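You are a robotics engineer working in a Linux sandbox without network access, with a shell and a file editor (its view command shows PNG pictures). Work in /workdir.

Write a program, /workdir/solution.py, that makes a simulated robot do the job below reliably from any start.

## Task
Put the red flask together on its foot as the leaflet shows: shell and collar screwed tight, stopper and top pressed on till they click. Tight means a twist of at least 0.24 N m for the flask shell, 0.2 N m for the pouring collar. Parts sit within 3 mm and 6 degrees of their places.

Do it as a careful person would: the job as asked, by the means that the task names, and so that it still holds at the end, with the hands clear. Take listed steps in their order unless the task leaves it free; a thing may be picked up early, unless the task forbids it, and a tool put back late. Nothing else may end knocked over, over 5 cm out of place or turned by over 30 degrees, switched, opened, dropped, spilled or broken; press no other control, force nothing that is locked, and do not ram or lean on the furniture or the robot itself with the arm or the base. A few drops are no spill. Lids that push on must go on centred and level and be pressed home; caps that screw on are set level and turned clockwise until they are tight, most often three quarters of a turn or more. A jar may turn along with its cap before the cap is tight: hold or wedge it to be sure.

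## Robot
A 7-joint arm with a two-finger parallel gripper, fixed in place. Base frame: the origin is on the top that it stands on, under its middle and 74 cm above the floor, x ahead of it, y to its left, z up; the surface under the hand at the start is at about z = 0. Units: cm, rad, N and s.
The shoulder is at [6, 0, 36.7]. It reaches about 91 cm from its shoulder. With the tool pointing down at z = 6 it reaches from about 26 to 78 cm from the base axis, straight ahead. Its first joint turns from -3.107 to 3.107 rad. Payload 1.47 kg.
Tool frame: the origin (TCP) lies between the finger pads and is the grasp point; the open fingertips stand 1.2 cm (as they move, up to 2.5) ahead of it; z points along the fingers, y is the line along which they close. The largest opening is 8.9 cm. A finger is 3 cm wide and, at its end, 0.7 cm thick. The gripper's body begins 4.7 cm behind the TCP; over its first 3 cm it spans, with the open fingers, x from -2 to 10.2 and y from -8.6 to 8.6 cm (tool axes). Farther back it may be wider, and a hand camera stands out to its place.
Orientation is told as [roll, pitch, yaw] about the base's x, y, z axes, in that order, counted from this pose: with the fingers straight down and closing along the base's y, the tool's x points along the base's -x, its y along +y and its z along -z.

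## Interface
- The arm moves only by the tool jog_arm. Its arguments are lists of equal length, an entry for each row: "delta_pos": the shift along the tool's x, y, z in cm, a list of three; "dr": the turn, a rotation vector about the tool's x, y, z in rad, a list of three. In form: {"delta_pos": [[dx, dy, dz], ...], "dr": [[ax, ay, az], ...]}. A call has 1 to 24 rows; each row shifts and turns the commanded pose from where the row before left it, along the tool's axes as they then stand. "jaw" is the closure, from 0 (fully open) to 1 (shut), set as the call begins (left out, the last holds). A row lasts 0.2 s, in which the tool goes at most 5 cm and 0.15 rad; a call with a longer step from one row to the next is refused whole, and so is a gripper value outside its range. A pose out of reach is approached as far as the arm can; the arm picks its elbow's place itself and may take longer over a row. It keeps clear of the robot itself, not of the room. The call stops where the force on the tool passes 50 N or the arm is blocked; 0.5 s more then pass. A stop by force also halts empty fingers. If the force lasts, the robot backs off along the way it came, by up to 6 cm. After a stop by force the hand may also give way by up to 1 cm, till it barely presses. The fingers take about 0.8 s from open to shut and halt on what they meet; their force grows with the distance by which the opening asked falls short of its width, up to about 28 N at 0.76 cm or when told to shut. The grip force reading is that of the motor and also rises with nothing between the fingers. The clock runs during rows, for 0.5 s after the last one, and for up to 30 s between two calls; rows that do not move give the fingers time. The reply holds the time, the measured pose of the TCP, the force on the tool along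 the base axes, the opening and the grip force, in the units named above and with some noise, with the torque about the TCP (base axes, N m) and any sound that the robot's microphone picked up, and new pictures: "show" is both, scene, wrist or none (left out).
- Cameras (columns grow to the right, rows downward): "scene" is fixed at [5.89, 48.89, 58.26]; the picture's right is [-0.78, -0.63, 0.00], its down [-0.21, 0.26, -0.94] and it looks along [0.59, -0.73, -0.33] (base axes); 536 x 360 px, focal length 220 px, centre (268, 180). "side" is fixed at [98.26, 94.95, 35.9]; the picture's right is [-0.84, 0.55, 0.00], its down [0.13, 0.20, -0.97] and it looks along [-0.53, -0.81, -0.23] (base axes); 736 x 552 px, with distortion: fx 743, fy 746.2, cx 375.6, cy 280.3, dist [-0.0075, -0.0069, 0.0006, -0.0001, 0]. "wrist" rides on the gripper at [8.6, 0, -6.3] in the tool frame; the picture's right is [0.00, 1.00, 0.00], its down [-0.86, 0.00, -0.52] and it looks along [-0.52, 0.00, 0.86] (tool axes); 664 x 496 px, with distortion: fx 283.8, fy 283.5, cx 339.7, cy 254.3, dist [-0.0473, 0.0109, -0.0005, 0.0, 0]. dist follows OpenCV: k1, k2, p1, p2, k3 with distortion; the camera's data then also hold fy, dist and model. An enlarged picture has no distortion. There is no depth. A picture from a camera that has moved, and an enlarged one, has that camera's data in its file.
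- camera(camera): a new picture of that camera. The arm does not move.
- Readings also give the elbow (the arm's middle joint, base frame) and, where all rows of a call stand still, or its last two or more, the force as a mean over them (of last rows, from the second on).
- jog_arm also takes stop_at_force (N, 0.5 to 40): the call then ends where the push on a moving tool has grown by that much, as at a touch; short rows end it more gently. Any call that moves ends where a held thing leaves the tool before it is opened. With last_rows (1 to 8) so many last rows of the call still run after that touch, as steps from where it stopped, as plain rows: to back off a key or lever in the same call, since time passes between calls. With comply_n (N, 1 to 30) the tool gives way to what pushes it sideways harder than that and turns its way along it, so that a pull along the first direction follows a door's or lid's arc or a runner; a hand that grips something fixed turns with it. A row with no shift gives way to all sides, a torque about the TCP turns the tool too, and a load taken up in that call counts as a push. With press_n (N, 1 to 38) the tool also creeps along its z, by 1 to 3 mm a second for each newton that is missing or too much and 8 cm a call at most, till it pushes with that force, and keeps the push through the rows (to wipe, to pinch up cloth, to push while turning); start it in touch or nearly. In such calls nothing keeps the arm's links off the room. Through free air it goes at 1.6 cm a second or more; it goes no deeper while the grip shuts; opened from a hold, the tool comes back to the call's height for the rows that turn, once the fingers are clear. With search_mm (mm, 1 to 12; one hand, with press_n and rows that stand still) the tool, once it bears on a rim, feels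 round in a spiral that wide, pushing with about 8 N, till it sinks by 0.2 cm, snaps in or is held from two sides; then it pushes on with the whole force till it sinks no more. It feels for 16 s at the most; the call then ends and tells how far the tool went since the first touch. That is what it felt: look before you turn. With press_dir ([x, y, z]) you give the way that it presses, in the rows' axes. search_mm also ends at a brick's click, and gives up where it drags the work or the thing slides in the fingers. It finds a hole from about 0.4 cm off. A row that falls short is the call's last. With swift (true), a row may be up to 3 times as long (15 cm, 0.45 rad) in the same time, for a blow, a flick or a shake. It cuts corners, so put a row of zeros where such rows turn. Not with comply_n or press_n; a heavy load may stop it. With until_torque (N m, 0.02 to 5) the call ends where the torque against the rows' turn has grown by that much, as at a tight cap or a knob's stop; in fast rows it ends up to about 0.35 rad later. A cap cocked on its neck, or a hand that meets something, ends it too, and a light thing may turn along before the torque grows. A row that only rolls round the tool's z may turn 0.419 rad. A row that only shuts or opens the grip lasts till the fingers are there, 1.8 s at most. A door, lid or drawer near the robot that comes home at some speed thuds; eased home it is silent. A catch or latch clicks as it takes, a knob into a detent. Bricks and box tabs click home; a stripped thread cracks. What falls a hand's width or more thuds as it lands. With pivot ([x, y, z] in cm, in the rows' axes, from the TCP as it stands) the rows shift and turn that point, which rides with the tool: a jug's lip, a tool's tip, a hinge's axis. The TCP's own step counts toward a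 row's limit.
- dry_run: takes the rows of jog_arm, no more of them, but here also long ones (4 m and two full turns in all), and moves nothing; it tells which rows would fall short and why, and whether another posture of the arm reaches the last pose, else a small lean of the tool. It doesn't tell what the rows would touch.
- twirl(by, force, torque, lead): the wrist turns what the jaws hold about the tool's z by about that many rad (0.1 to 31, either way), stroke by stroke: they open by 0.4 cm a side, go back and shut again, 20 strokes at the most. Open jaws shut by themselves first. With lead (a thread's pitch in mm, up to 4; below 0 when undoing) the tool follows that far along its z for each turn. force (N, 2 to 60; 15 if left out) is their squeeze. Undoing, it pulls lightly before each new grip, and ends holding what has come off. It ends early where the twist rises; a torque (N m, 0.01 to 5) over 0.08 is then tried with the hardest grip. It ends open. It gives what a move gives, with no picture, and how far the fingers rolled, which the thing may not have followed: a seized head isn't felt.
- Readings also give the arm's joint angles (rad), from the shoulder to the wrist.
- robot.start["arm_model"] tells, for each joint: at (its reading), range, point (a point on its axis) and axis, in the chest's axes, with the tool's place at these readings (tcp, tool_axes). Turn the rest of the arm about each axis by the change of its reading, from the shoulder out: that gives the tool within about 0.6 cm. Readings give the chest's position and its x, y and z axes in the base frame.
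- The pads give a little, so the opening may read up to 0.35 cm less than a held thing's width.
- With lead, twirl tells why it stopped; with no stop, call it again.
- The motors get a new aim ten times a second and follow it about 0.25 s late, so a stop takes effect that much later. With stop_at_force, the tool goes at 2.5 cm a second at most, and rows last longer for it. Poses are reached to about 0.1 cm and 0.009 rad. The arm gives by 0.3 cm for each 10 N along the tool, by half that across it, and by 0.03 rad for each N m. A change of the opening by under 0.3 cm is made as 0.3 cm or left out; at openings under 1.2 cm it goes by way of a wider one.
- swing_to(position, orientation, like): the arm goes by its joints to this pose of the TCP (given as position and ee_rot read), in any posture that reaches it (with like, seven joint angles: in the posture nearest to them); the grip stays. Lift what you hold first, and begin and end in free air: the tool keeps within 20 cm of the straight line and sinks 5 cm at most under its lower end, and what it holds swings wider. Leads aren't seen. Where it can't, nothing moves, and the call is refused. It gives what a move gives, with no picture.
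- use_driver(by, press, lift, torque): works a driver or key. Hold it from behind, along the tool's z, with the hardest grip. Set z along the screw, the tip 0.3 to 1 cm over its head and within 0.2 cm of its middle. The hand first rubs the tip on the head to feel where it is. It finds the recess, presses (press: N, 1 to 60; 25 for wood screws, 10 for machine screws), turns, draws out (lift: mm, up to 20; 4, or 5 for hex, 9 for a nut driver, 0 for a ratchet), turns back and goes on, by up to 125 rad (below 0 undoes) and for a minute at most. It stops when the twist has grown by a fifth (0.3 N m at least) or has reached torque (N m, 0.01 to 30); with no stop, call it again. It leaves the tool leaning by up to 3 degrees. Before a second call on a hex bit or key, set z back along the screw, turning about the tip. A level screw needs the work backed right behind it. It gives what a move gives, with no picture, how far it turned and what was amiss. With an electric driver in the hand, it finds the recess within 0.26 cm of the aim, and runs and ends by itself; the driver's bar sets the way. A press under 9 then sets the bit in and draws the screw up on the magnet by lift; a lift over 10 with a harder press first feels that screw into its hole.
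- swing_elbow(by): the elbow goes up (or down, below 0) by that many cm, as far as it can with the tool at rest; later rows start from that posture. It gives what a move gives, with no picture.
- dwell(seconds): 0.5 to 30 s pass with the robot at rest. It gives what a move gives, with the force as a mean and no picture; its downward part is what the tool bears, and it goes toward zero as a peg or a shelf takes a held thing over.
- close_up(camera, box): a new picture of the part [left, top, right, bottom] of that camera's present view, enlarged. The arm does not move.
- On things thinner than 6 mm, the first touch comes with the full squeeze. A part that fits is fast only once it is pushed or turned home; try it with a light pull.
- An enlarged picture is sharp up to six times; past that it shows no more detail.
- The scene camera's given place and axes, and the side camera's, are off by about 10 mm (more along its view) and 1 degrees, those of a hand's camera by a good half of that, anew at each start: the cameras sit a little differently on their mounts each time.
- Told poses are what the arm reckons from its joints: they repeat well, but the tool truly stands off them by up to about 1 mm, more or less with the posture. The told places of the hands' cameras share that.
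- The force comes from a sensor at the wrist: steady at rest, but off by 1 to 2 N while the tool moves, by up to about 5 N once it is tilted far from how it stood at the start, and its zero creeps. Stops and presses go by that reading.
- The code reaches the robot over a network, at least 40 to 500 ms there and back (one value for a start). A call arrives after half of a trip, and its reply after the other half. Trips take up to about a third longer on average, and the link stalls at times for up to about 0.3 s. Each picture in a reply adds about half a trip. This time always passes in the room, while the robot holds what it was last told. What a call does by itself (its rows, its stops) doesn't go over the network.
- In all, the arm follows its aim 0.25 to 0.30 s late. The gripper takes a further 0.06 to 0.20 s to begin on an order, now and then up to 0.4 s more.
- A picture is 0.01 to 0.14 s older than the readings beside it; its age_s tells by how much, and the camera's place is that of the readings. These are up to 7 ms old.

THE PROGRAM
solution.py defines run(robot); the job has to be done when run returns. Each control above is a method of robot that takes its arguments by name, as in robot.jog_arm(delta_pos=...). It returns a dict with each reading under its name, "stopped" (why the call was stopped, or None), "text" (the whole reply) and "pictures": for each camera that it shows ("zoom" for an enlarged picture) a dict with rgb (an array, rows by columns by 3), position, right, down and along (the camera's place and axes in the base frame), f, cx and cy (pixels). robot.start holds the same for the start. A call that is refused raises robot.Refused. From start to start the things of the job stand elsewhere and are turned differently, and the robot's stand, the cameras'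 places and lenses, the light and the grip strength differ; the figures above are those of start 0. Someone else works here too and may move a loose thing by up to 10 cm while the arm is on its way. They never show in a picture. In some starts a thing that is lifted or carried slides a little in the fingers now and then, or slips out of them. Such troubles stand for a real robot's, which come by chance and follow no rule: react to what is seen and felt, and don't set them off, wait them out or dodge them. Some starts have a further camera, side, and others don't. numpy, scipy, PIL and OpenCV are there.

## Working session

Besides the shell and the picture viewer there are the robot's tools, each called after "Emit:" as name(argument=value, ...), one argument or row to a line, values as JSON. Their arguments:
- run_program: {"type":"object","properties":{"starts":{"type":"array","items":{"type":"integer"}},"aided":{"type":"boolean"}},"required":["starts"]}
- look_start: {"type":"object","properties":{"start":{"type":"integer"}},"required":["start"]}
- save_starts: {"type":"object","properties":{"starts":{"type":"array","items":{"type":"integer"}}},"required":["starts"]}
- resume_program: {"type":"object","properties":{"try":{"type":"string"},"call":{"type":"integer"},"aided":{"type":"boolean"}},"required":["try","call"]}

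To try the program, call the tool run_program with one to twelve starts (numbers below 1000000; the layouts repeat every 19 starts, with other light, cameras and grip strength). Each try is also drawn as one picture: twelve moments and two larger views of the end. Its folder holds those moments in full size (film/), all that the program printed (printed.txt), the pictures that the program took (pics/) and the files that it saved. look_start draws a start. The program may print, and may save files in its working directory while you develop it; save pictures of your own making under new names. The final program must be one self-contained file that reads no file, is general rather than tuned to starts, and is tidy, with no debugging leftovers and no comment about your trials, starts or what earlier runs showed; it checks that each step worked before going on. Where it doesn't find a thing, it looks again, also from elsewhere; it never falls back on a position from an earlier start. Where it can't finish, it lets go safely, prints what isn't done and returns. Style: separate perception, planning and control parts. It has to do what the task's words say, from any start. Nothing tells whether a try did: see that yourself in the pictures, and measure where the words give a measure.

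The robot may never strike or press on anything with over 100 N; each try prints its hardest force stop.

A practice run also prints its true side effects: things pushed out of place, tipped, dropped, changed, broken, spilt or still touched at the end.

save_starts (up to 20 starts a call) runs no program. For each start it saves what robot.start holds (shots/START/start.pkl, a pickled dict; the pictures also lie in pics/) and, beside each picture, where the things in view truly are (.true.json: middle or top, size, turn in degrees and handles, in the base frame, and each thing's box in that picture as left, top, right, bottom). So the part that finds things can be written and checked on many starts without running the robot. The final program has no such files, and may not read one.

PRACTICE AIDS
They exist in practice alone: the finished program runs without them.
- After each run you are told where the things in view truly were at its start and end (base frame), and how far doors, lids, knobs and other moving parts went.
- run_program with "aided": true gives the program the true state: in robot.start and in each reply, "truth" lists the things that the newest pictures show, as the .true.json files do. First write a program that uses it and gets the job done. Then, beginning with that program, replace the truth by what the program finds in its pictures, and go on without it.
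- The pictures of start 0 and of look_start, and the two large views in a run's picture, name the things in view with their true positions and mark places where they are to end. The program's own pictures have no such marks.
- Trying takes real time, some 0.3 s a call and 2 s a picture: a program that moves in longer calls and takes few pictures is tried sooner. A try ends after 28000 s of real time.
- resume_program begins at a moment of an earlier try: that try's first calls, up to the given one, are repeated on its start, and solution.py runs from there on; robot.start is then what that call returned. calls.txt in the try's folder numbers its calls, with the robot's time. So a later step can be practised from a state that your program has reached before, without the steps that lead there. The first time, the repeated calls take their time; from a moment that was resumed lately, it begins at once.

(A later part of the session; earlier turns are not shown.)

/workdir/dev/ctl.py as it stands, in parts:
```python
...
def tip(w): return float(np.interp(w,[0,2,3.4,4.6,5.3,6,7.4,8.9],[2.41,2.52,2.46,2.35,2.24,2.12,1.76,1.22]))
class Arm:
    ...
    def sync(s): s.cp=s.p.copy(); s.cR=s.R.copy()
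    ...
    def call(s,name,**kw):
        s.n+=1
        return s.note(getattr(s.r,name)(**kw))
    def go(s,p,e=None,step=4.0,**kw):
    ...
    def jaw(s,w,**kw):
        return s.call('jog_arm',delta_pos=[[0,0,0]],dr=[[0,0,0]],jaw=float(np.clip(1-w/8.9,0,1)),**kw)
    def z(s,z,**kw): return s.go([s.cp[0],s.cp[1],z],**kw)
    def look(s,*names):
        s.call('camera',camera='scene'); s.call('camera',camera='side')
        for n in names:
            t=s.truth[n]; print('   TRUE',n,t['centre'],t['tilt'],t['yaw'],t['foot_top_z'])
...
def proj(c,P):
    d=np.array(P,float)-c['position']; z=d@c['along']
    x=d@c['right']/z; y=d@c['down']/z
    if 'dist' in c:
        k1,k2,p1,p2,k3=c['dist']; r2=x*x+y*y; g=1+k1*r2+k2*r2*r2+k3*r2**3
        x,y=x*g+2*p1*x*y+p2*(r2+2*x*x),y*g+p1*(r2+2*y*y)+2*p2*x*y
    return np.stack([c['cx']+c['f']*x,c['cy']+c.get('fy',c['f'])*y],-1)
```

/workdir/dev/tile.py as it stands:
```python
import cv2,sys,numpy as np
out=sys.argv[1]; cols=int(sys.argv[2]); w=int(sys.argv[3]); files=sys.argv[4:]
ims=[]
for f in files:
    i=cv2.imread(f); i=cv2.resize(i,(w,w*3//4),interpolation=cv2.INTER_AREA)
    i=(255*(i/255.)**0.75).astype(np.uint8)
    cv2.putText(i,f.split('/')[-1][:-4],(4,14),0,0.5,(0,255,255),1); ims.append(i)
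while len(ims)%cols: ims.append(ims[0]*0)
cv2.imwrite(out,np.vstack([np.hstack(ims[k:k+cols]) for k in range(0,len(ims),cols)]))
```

View /workdir/runs/016_start14/film.png

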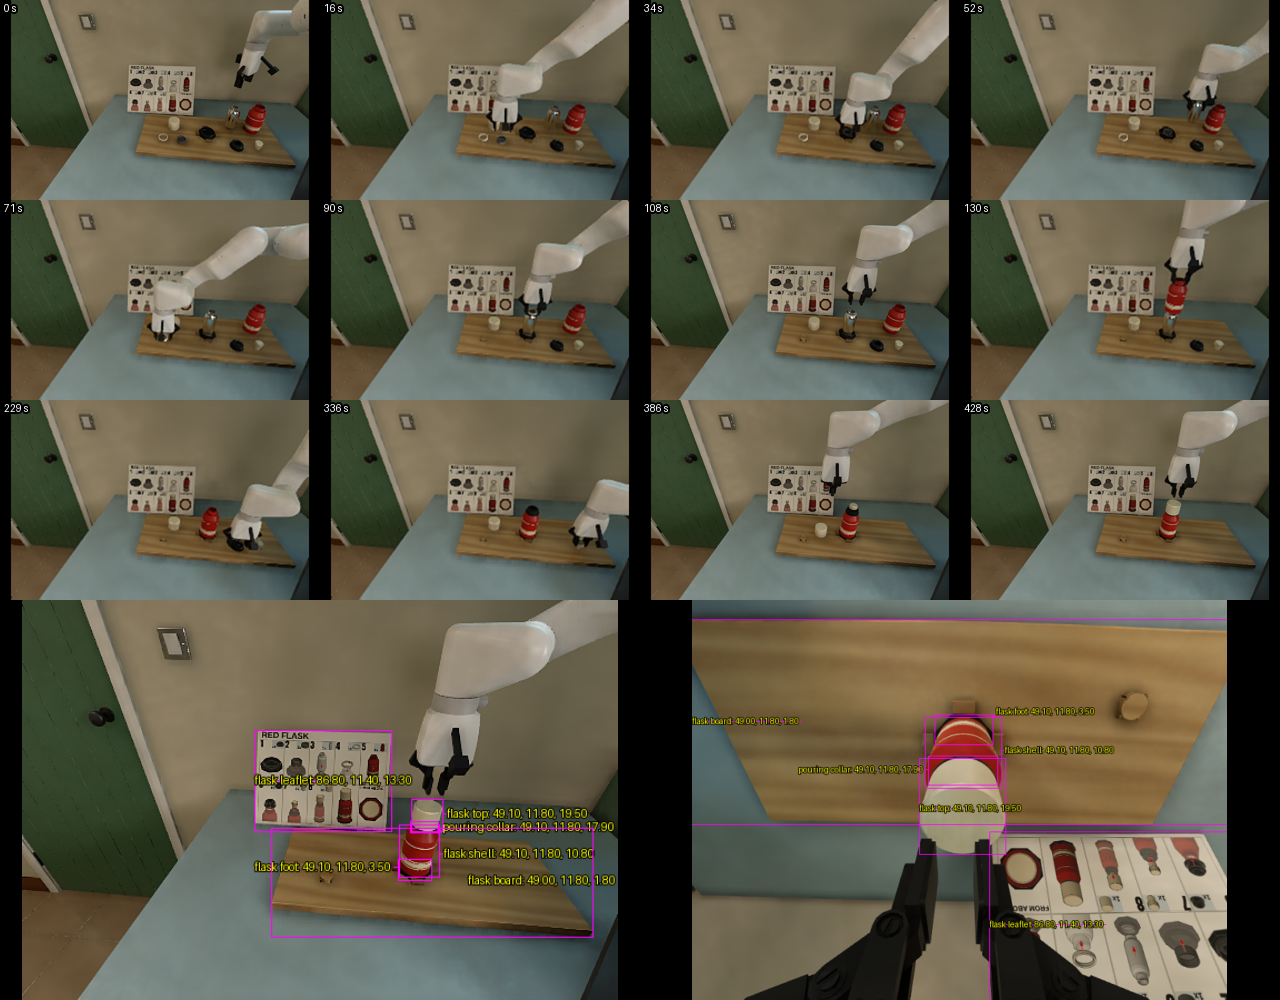

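```bash
cd /workdir && python3 dev/tile.py /tmp/a.png 3 660 runs/016_start0/pics/006_wrist.png runs/016_start10/pics/006_wrist.png runs/016_start11/pics/006_wrist.png runs/016_start12/pics/006_wrist.png runs/016_start13/pics/006_wrist.png runs/016_start7/pics/006_wrist.png; cat runs/016_start0/pics/006_wrist.json; ls runs/016_start0/pics | grep wrist.png | tr '\n' ' '
```

```text
{"position": [38.91, 18.06, 38.38], "right": [0.7106, 0.7036, 0.0058], "down": [0.5991, -0.6093, 0.5193], "along": [0.3689, -0.3656, -0.8546], "f": 283.8, "cx": 339.7, "cy": 254.3, "fy": 283.5, "dist": [-0.0473, 0.0109, -0.0005, 0.0, 0], "model": "radial", "age_s": 0.025}000_wrist.png 006_wrist.png 014_wrist.png 016_wrist.png 019_wrist.png 021_wrist.png 023_wrist.png 026_wrist.png 028_wrist.png 039_wrist.png 041_wrist.png 044_wrist.png 046_wrist.png 049_wrist.png 051_wrist.png 053_wrist.png 064_wrist.png 066_wrist.png 069_wrist.png 083_wrist.png 086_wrist.png 088_wrist.png 091_wrist.png 121_wrist.png 123_wrist.png 125_wrist.png 127_wrist.png 130_wrist.png 132_wrist.png 135_wrist.png 150_wrist.png 152_wrist.png 155_wrist.png 157_wrist.png 159_wrist.png 161_wrist.png 163_wrist.png 176_wrist.png 178_wrist.png 180_wrist.png 182_wrist.png 185_wrist.png 187_wrist.png 189_wrist.png 206_wrist.png 208_wrist.png 210_wrist.png 212_wrist.png 215_wrist.png 217_wrist.png 219_wrist.png 
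```

View /tmp/a.png

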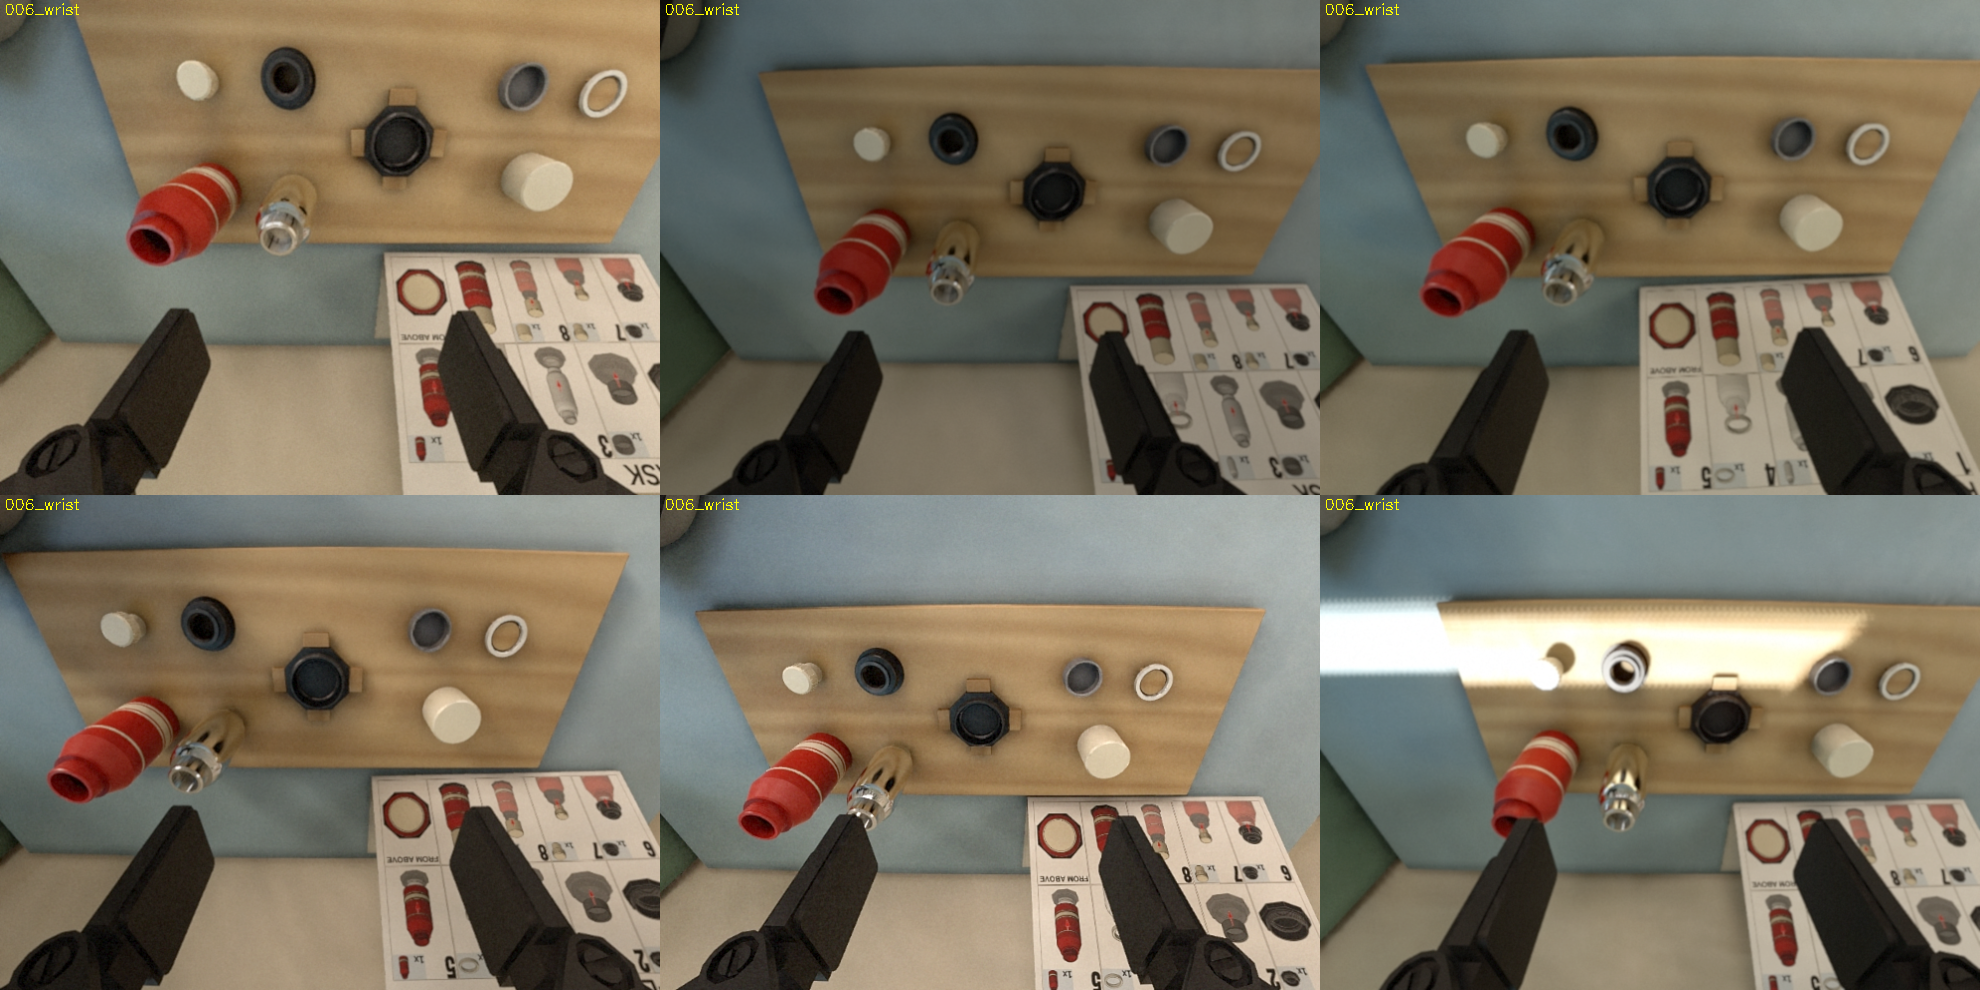

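```bash
cd /workdir && python3 dev/tile.py /tmp/a.png 5 400 $(ls runs/016_start7/pics/*wrist.png | sed -n 3,27p); python3 dev/tile.py /tmp/b.png 5 400 $(ls runs/016_start7/pics/*wrist.png | sed -n 28,52p)
```

```text
(no output)
```

View /tmp/a.png

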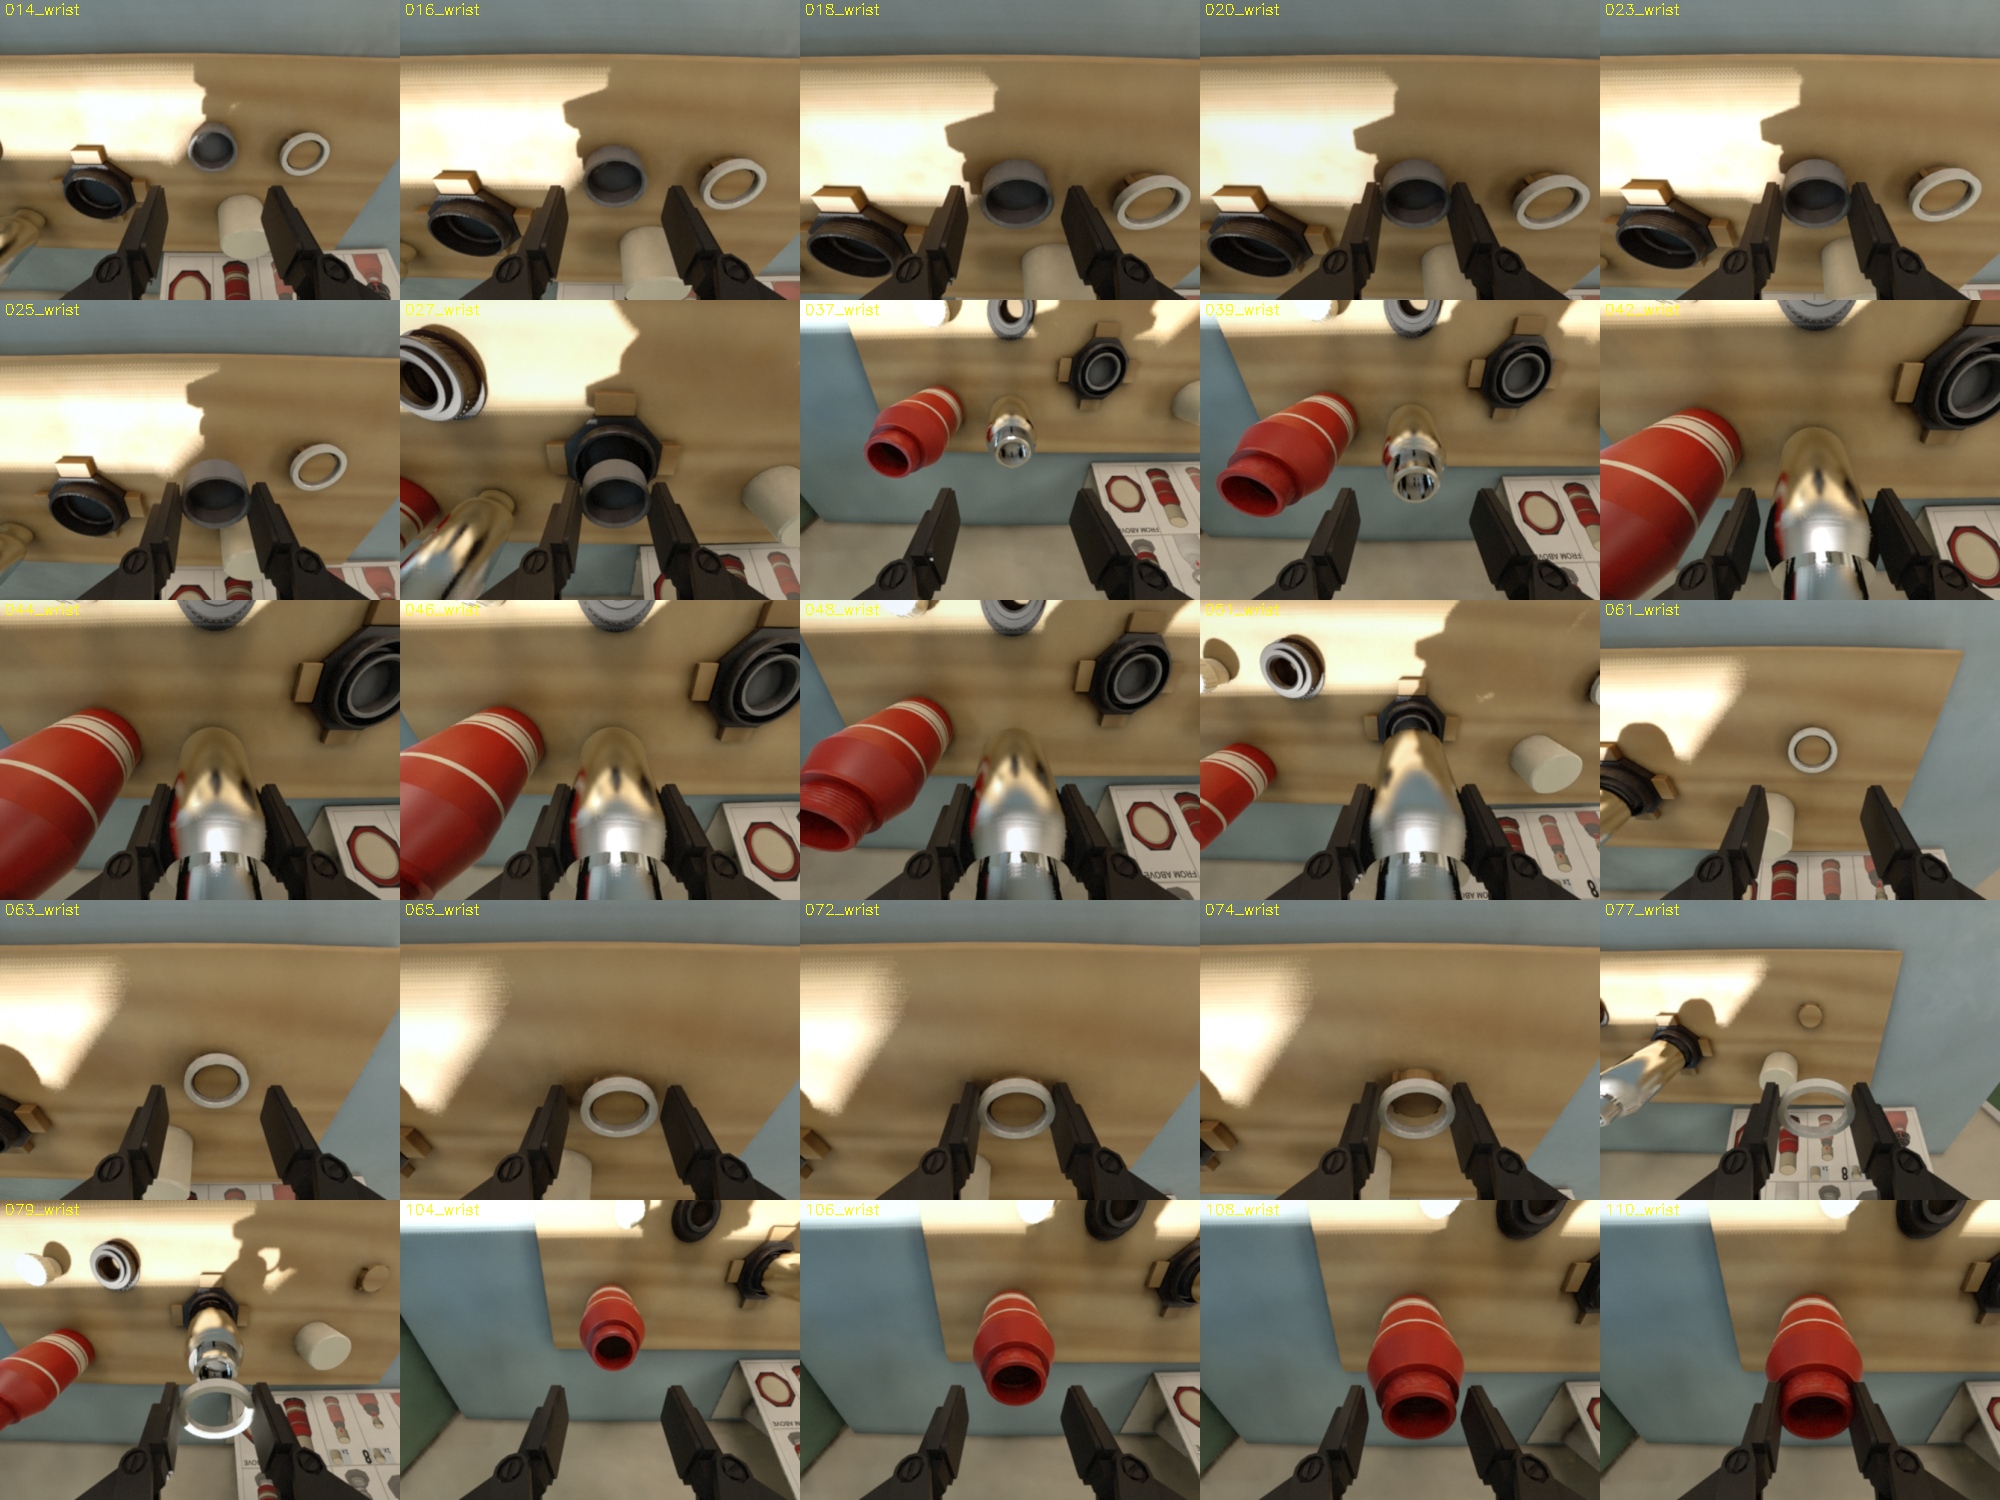

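View /tmp/b.png

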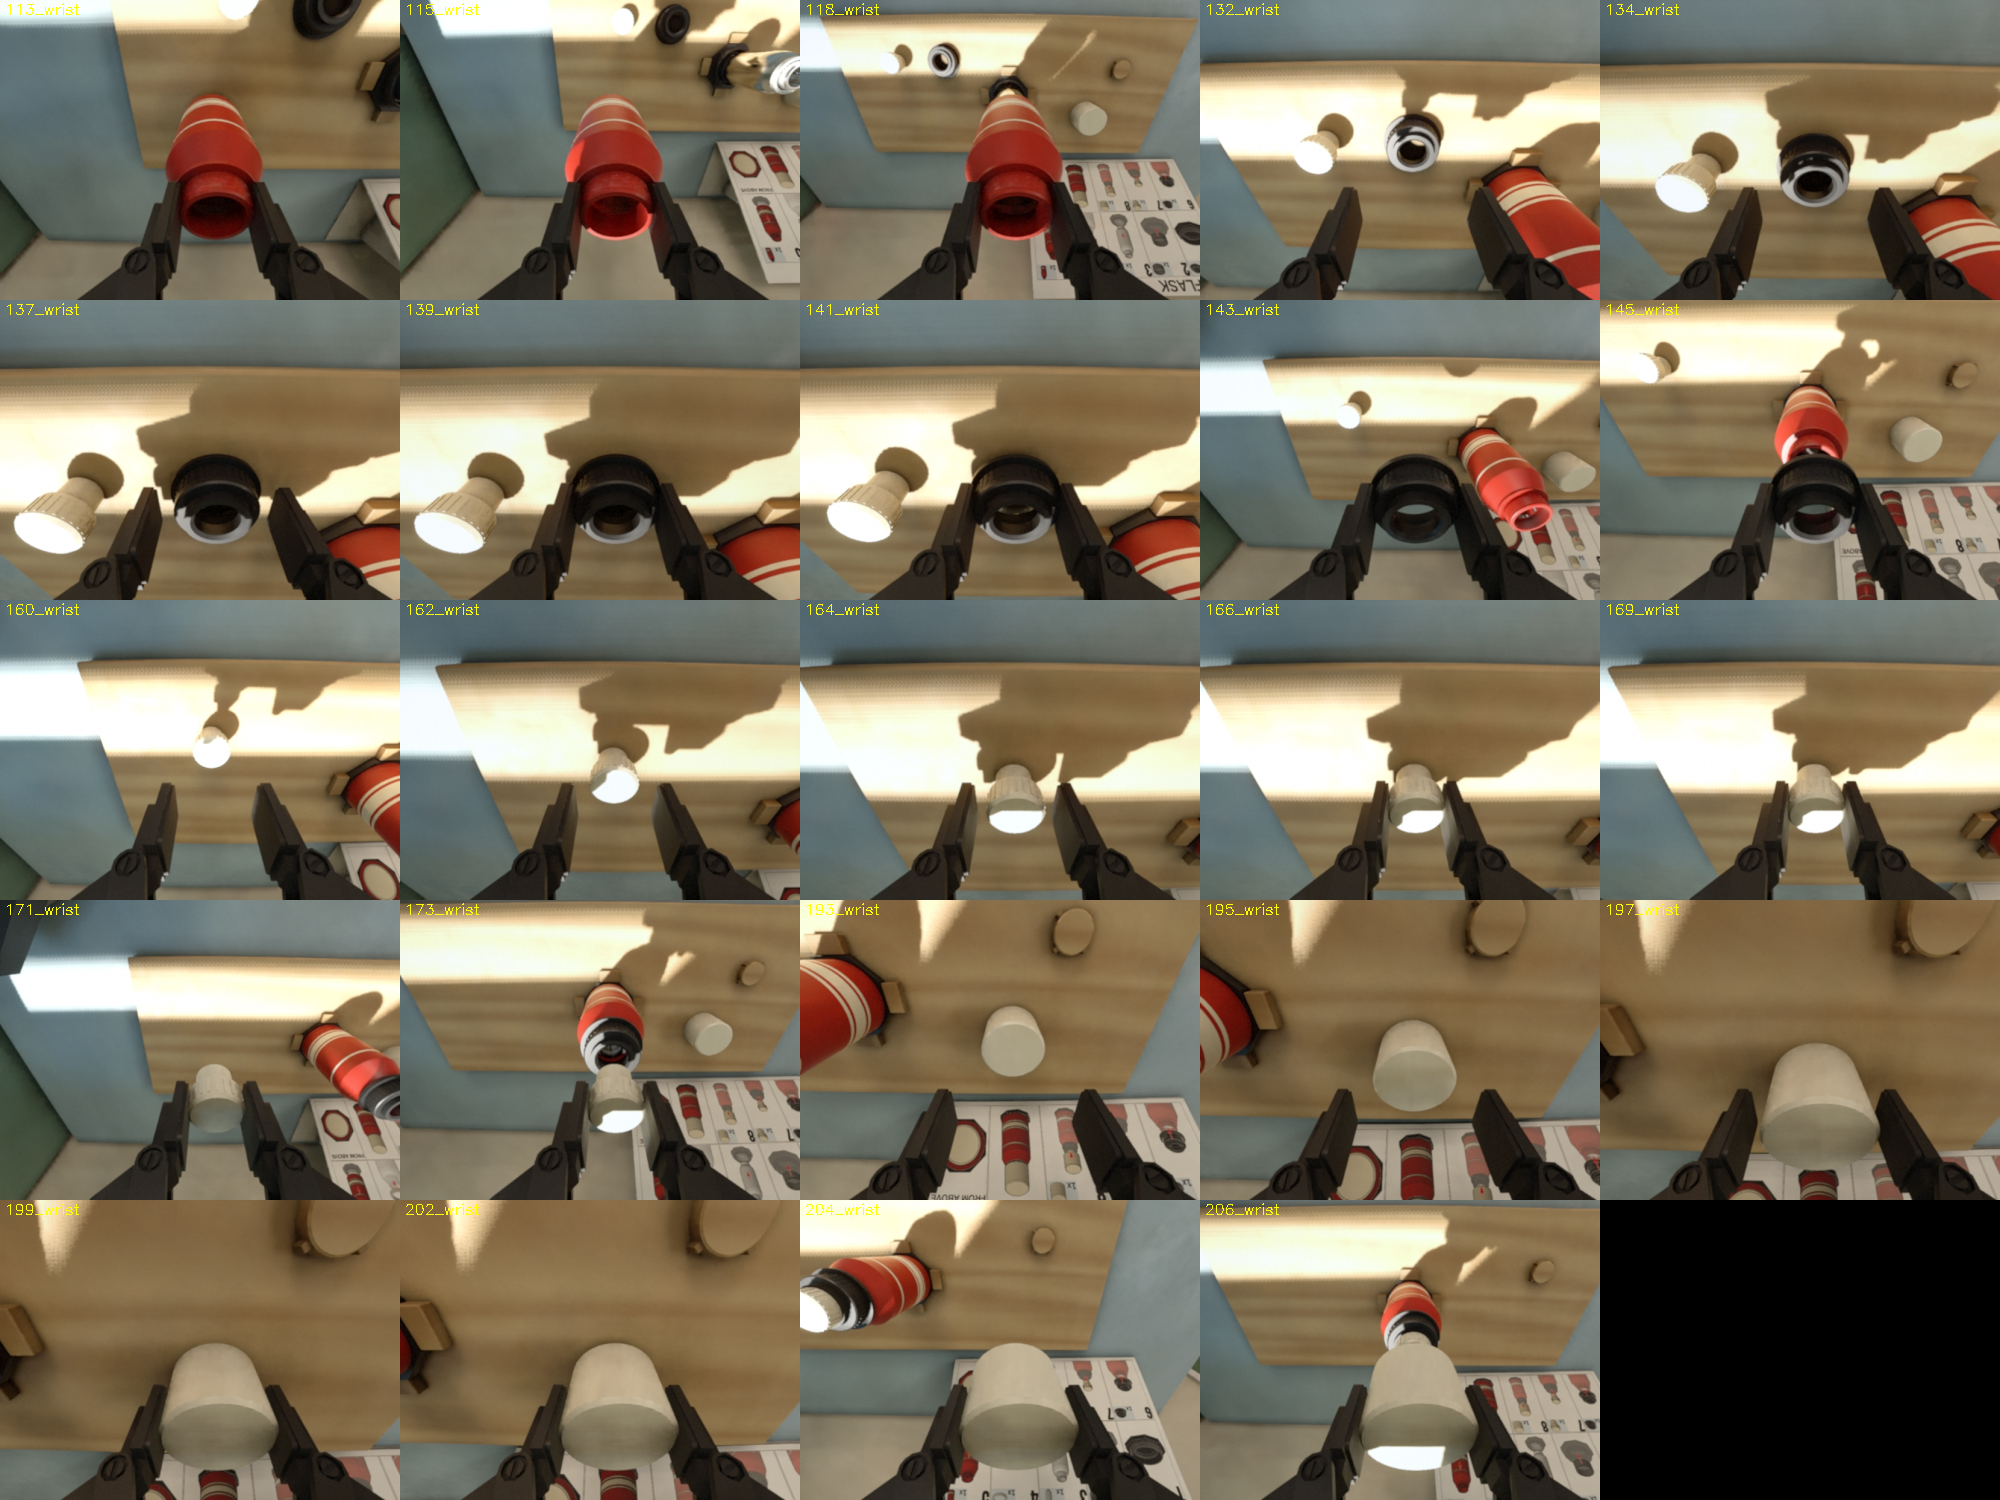

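```bash
cd /workdir && ls runs/003_start3/pics/*.png runs/002_start8/pics/*.png | tr '\n' ' '; python3 - <<'E'
import json,glob,collections
S=collections.defaultdict(set)
for f in glob.glob('shots/*/pics/*.true.json')+glob.glob('shots/*/*.true.json'):
    d=json.load(open(f))
    for t in (d if isinstance(d,list) else d.get('things',d)):
        S[t['name']].add((tuple(t.get('size',())),tuple(t.get('foot_top_z',()))))
for k,v in S.items(): print(k,len(v),list(v)[:3])
import pickle,numpy as np
for i in range(19):
    s=pickle.load(open(f'shots/{i}/start.pkl','rb')); c=s['pictures']['wrist']
    print(i,np.round(np.array(c['position'])-s['position'],2),np.round(c['along'],3),c['f'],c['cx'],c['cy'],c.get('dist'),c['rgb'].shape, list(s['pictures']))
E
```

```text
runs/002_start8/pics/000_scene.png runs/002_start8/pics/000_side.png runs/002_start8/pics/000_wrist.png runs/002_start8/pics/002_scene.png runs/002_start8/pics/002_wrist.png runs/002_start8/pics/003_wrist.png runs/002_start8/pics/004_zoom.png runs/002_start8/pics/005_zoom.png runs/002_start8/pics/006_zoom.png runs/002_start8/pics/007_zoom.png runs/002_start8/pics/008_wrist.png runs/002_start8/pics/012_wrist.png runs/002_start8/pics/013_zoom.png runs/002_start8/pics/017_wrist.png runs/002_start8/pics/018_zoom.png runs/002_start8/pics/022_wrist.png runs/002_start8/pics/023_zoom.png runs/002_start8/pics/027_wrist.png runs/002_start8/pics/028_zoom.png runs/002_start8/pics/031_wrist.png runs/002_start8/pics/033_zoom.png runs/002_start8/pics/036_wrist.png runs/002_start8/pics/037_zoom.png runs/002_start8/pics/041_wrist.png runs/002_start8/pics/042_zoom.png runs/002_start8/pics/046_wrist.png runs/002_start8/pics/047_zoom.png runs/003_start3/pics/000_scene.png runs/003_start3/pics/000_side.png runs/003_start3/pics/000_wrist.png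 runs/003_start3/pics/001_zoom.png runs/003_start3/pics/002_zoom.png runs/003_start3/pics/003_zoom.png runs/003_start3/pics/004_zoom.png runs/003_start3/pics/005_zoom.png runs/003_start3/pics/006_zoom.png runs/003_start3/pics/007_zoom.png runs/003_start3/pics/008_zoom.png runs/003_start3/pics/012_wrist.png runs/003_start3/pics/013_zoom.png runs/003_start3/pics/016_wrist.png runs/003_start3/pics/017_zoom.png runs/003_start3/pics/021_wrist.png runs/003_start3/pics/022_zoom.png runs/003_start3/pics/026_wrist.png runs/003_start3/pics/027_zoom.png runs/003_start3/pics/030_wrist.png runs/003_start3/pics/031_zoom.png runs/003_start3/pics/035_wrist.png runs/003_start3/pics/036_zoom.png runs/003_start3/pics/041_wrist.png runs/003_start3/pics/042_zoom.png runs/003_start3/pics/045_wrist.png runs/003_start3/pics/047_zoom.png runs/003_start3/pics/050_wrist.png runs/003_start3/pics/051_zoom.png runs/003_start3/pics/055_wrist.png runs/003_start3/pics/056_zoom.png rubber cushion 1 [((4.6, 4.6, 1.8), (2.4, 4.2))]
glass liner 1 [((5.6, 5.6, 13.7), (2.4, 16.1))]
neck seal 1 [((4.5, 4.5, 0.6), (3.4, 4.0))]
flask shell 1 [((7.4, 7.4, 14.8), (2.4, 17.2))]
pouring collar 1 [((6.0, 6.0, 2.6), (2.4, 5.0))]
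flask stopper 1 [((3.4, 3.4, 3.6), (2.4, 6.0))]
flask top 1 [((5.9, 5.9, 4.8), (2.4, 7.2))]
flask foot 1 [((7.9, 7.9, 2.2), (2.4, 4.6))]
flask board 1 [((68.0, 28.0, 3.7), (0.0, 3.7))]
flask leaflet 1 [((42.0, 19.3, 26.5), (0.0, 26.5))]
0 [-8.63 -0.02  6.3 ] [ 0.518  0.001 -0.855] 283.8 339.7 254.3 [-0.0473  0.0109 -0.0005  0.      0.    ] (496, 664, 3) ['scene', 'wrist', 'side']
1 [-8.67  0.03  6.3 ] [ 0.518 -0.001 -0.856] 283.8 339.7 254.3 [-0.0473  0.0109 -0.0005  0.      0.    ] (496, 664, 3) ['scene', 'wrist', 'side']
2 [-8.67  0.01  6.28] [ 0.517  0.002 -0.856] 283.8 339.7 254.3 [-0.0473  0.0109 -0.0005  0.      0.    ] (496, 664, 3) ['scene', 'wrist', 'side']
3 [-8.65  0.04  6.28] [ 0.517  0.    -0.856] 283.8 339.7 254.3 [-0.0473  0.0109 -0.0005  0.      0.    ] (496, 664, 3) ['scene', 'wrist', 'side']
4 [-8.63  0.04  6.29] [ 0.517 -0.    -0.856] 283.8 339.7 254.3 [-0.0473  0.0109 -0.0005  0.      0.    ] (496, 664, 3) ['scene', 'wrist', 'side']
5 [-8.61  0.    6.31] [ 0.516 -0.    -0.857] 283.8 339.7 254.3 [-0.0473  0.0109 -0.0005  0.      0.    ] (496, 664, 3) ['scene', 'wrist', 'side']
6 [-8.66  0.02  6.3 ] [ 0.518 -0.002 -0.855] 283.8 339.7 254.3 [-0.0473  0.0109 -0.0005  0.      0.    ] (496, 664, 3) ['scene', 'wrist', 'side']
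7 [-8.66 -0.04  6.32] [ 0.517 -0.001 -0.856] 283.8 339.7 254.3 [-0.0473  0.0109 -0.0005  0.      0.    ] (496, 664, 3) ['scene', 'wrist', 'side']
8 [-8.61 -0.01  6.31] [ 0.516 -0.    -0.857] 283.8 339.7 254.3 [-0.0473  0.0109 -0.0005  0.      0.    ] (496, 664, 3) ['scene', 'wrist', 'side']
9 [-8.66  0.05  6.28] [ 0.518 -0.002 -0.856] 283.8 339.7 254.3 [-0.0473  0.0109 -0.0005  0.      0.    ] (496, 664, 3) ['scene', 'wrist', 'side']
10 [-8.62  0.02  6.32] [ 0.516  0.    -0.857] 283.8 339.7 254.3 [-0.0473  0.0109 -0.0005  0.      0.    ] (496, 664, 3) ['scene', 'wrist', 'side']
11 [-8.62  0.04  6.29] [ 0.516  0.    -0.857] 283.8 339.7 254.3 [-0.0473  0.0109 -0.0005  0.      0.    ] (496, 664, 3) ['scene', 'wrist', 'side']
12 [-8.61  0.06  6.28] [ 0.517  0.    -0.856] 283.8 339.7 254.3 [-0.0473  0.0109 -0.0005  0.      0.    ] (496, 664, 3) ['scene', 'wrist', 'side']
13 [-8.66  0.01  6.31] [ 0.516  0.    -0.856] 283.8 339.7 254.3 [-0.0473  0.0109 -0.0005  0.      0.    ] (496, 664, 3) ['scene', 'wrist', 'side']
14 [-8.67 -0.01  6.3 ] [ 0.518 -0.    -0.856] 283.8 339.7 254.3 [-0.0473  0.0109 -0.0005  0.      0.    ] (496, 664, 3) ['scene', 'wrist', 'side']
15 [-8.59 -0.04  6.26] [ 0.516 -0.    -0.857] 283.8 339.7 254.3 [-0.0473  0.0109 -0.0005  0.      0.    ] (496, 664, 3) ['scene', 'wrist', 'side']
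16 [-8.65 -0.02  6.29] [ 0.518  0.003 -0.856] 283.8 339.7 254.3 [-0.0473  0.0109 -0.0005  0.      0.    ] (496, 664, 3) ['scene', 'wrist', 'side']
17 [-8.64 -0.04  6.27] [ 0.517  0.002 -0.856] 283.8 339.7 254.3 [-0.0473  0.0109 -0.0005  0.      0.    ] (496, 664, 3) ['scene', 'wrist', 'side']
18 [-8.56 -0.02  6.25] [ 0.517 -0.001 -0.856] 283.8 339.7 254.3 [-0.0473  0.0109 -0.0005  0.      0.    ] (496, 664, 3) ['scene', 'wrist', 'side']
```

```bash
cd /workdir && python3 dev/tile.py /tmp/a.png 3 664 $(ls runs/003_start3/pics/*zoom*.png | head -9)
```

```text
(no output)
```

View /tmp/a.png

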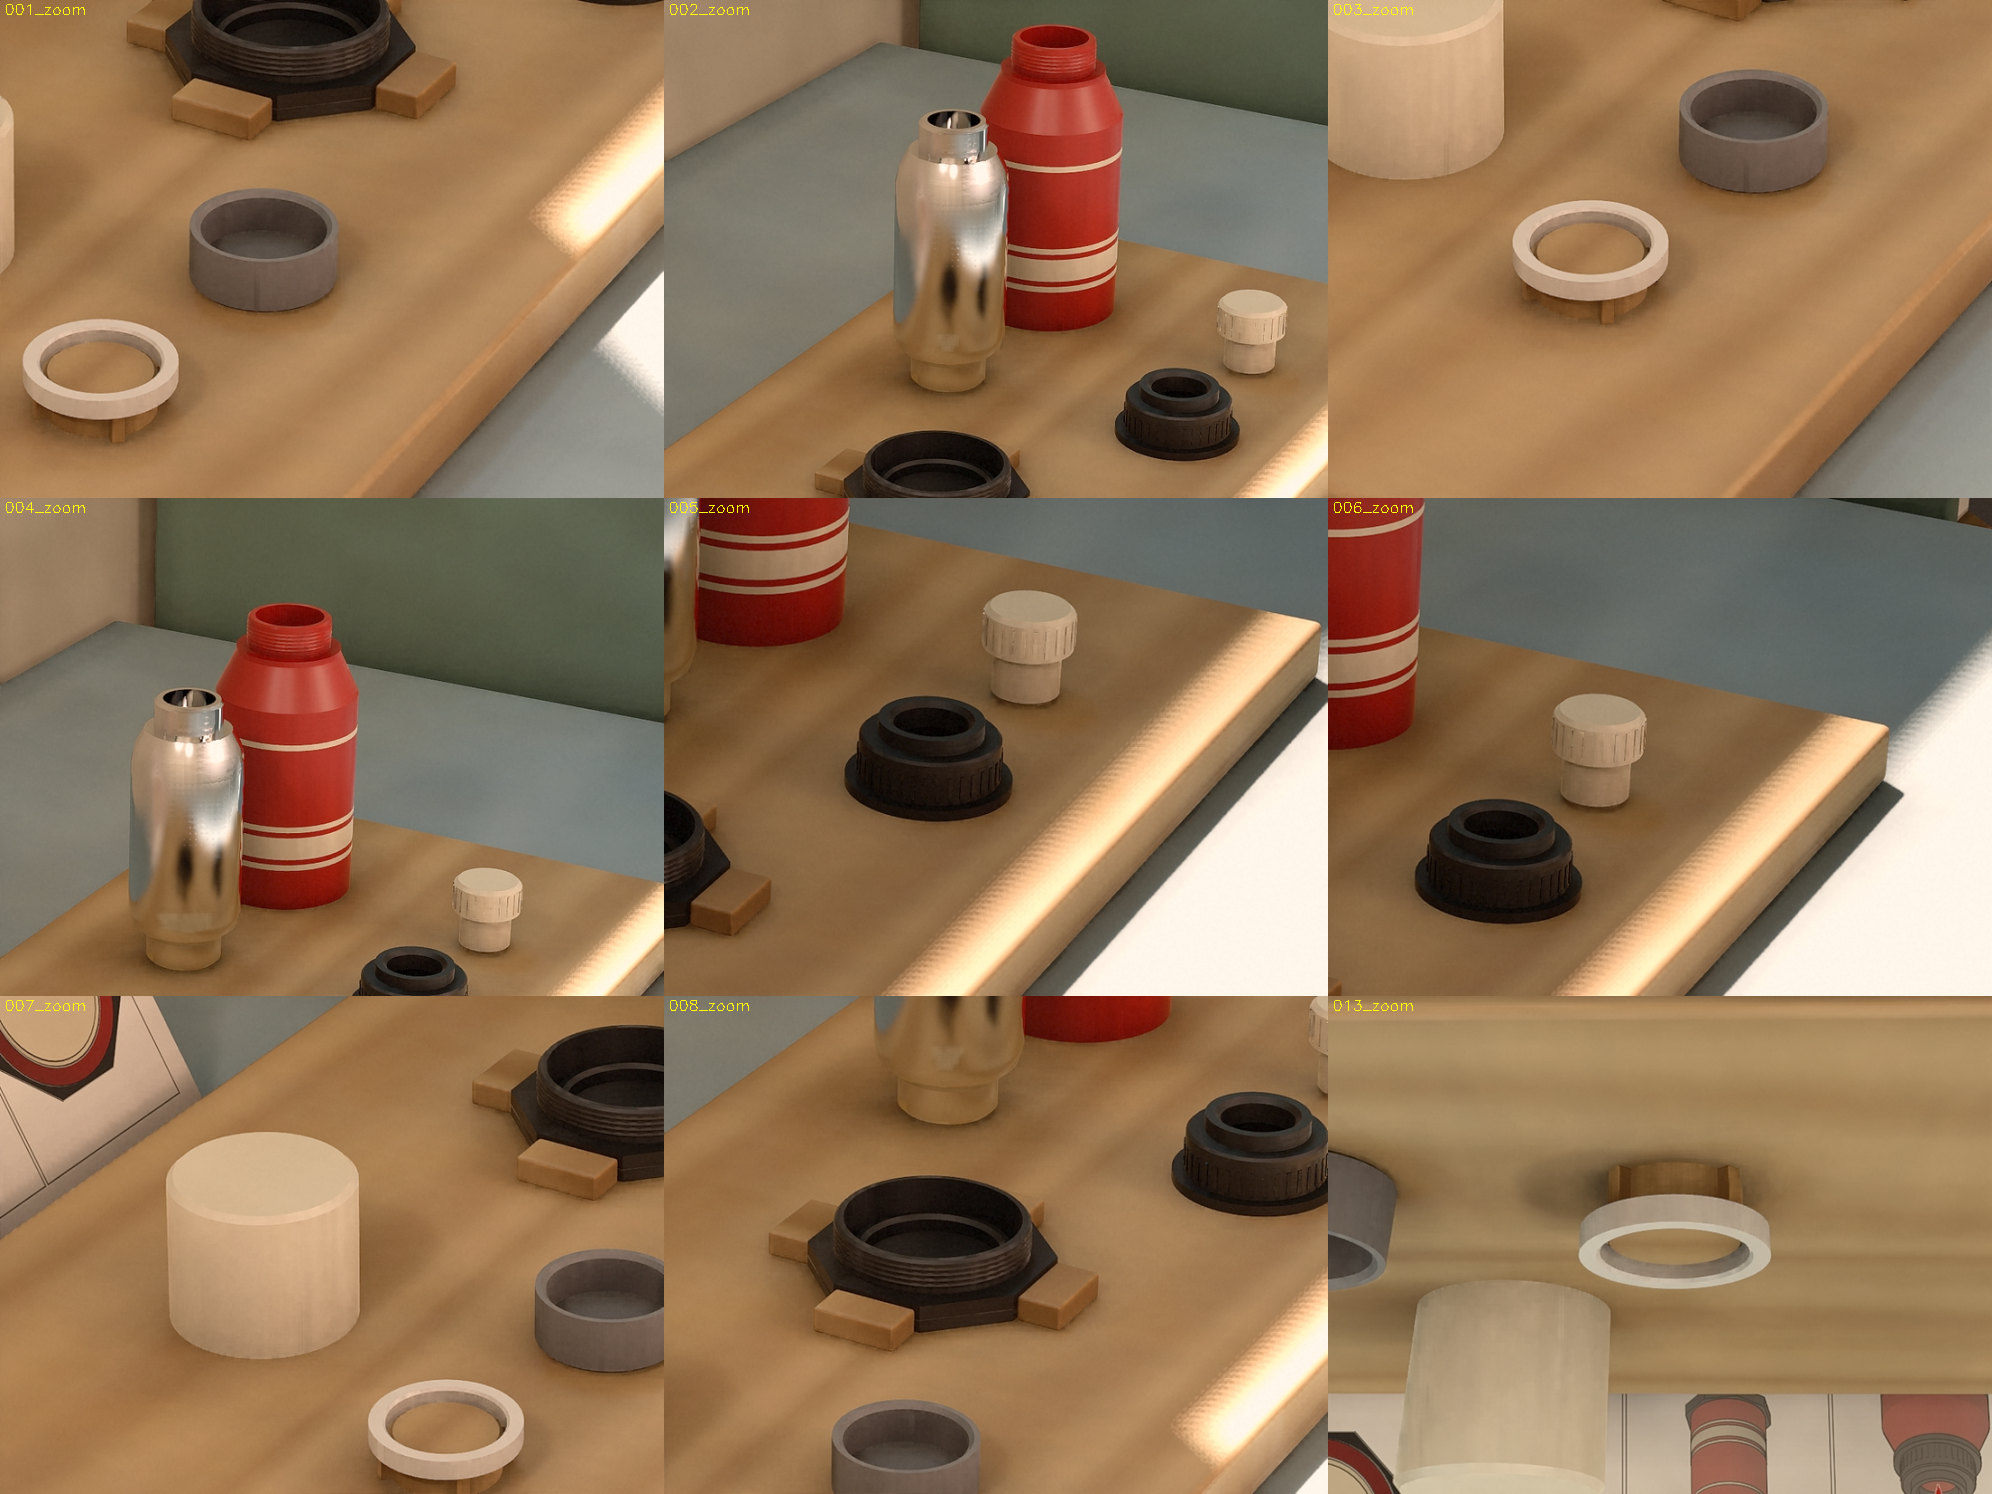

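```bash
cd /workdir && cat dev/ctl.py > dev/probe2.py && cat >> dev/probe2.py <<'E'
E=[0,0,-0.785]
def roll(a,ang,step=0.4,**kw):
    n=int(np.ceil(abs(ang)/step)); r=a.call('jog_arm',delta_pos=[[0,0,0]]*n+[[0,0,0]],dr=[[0,0,ang/n]]*n+[[0,0,0]],**kw); a.cR=a.cR@Rot.from_rotvec([0,0,ang]).as_matrix(); return r
def run(robot):
    a=Arm(robot); c0=robot.start['pictures']['wrist']; D=[]
    mt=a.R.T@(np.array(c0['position'])-a.p); mR=a.R.T@np.array([c0['right'],c0['down'],c0['along']]).T
    def keep(tag,p,kind):
        p=dict(p); ok,b=cv2.imencode('.png',p['rgb']); p['rgb']=b
        D.append(dict(tag=tag,kind=kind,pic=p,p=a.p.copy(),R=a.R.copy(),w=a.last['width'],truth=dict(a.truth),q=a.last['joint angles']))
    def wide(tag): keep(tag,a.call('camera',camera='wrist')['pictures']['wrist'],'wide')
    def zoom(tag,n):
        t=a.truth[n]; R=a.R@mR; c=dict(c0,position=a.p+a.R@mt,right=R[:,0],down=R[:,1],along=R[:,2])
        r=t['size'][0]/2+1.2; an=np.linspace(0,6.28,20); z0,z1=t['foot_top_z']
        if z1-z0>10: z0=z1-8
        P=np.array([[t['centre'][0]+r*np.cos(k),t['centre'][1]+r*np.sin(k),z] for k in an for z in (z0,z1)])
        u=proj(c,P); lo=np.maximum(u.min(0),0); hi=np.minimum(u.max(0),[663,495])
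        keep(tag,a.call('close_up',camera='wrist',box=[int(lo[0]),int(lo[1]),int(hi[0]),int(hi[1])])['pictures']['zoom'],'zoom')
    a.z(36); a.go([46,5,36]); roll(a,-1.8-a.last['joint angles'][6])
    a.call('swing_to',position=[46,5,36],orientation=E,like=[0.12,-0.2,0,2.2,0,1.2,-2.2]); a.sync(); a.go([46,5,36],E); wide('look0'); a.look()
    F=np.array(a.truth['flask foot']['centre'])
    for k,d in enumerate(([-12,-8],[8,12])):
        a.go([F[0]+d[0],F[1]+d[1],30],E); wide('look%d'%(k+1))
    a.go([F[0],F[1],23],E); 
    for k in range(4):
        if k: roll(a,np.pi/2)
        wide('cal%d'%k); zoom('cal%d'%k,'flask foot')
    roll(a,-1.5*np.pi); a.go([F[0],F[1],9],E); wide('low'); zoom('low','flask foot')
    a.jaw(0.0); a.z(4,step=0.2,stop_at_force=2); print('floor',a.p,a.last['ft_force'],a.last['width']); D.append(dict(tag='touch',kind='touch',p=a.p.copy(),w=a.last['width'])); a.z(24)
    for n,w,dz in (('rubber cushion',4.6,0.6),('glass liner',5.6,5.9),('neck seal',4.5,1.25),('flask shell',4.6,1.6),('pouring collar',5.3,1.7),('flask stopper',3.4,1.5),('flask top',5.9,3)):
      for k in range(2):
        P=np.array(a.truth[n]['centre']); top=a.truth[n]['foot_top_z'][1]
        a.go([P[0],P[1],24],E); a.jaw(min(8.9,w+2)); a.z(top+4.5); wide('hover '+n)
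        if np.linalg.norm(a.truth[n]['centre']-P)>0.2: print('moved',n,P,a.truth[n]['centre']); a.z(24); continue
        zoom('hover '+n,n)
        a.z(top-dz+tip(w),step=0.5,stop_at_force=4); zoom('at '+n,n); a.z(24)
        if np.linalg.norm(a.truth[n]['centre']-P)>0.2: print('moved late',n,P,a.truth[n]['centre']); continue
        break
    pickle.dump(D,open('data.pkl','wb'))
E
cp dev/probe2.py solution.py
```

```text
(no output)
```

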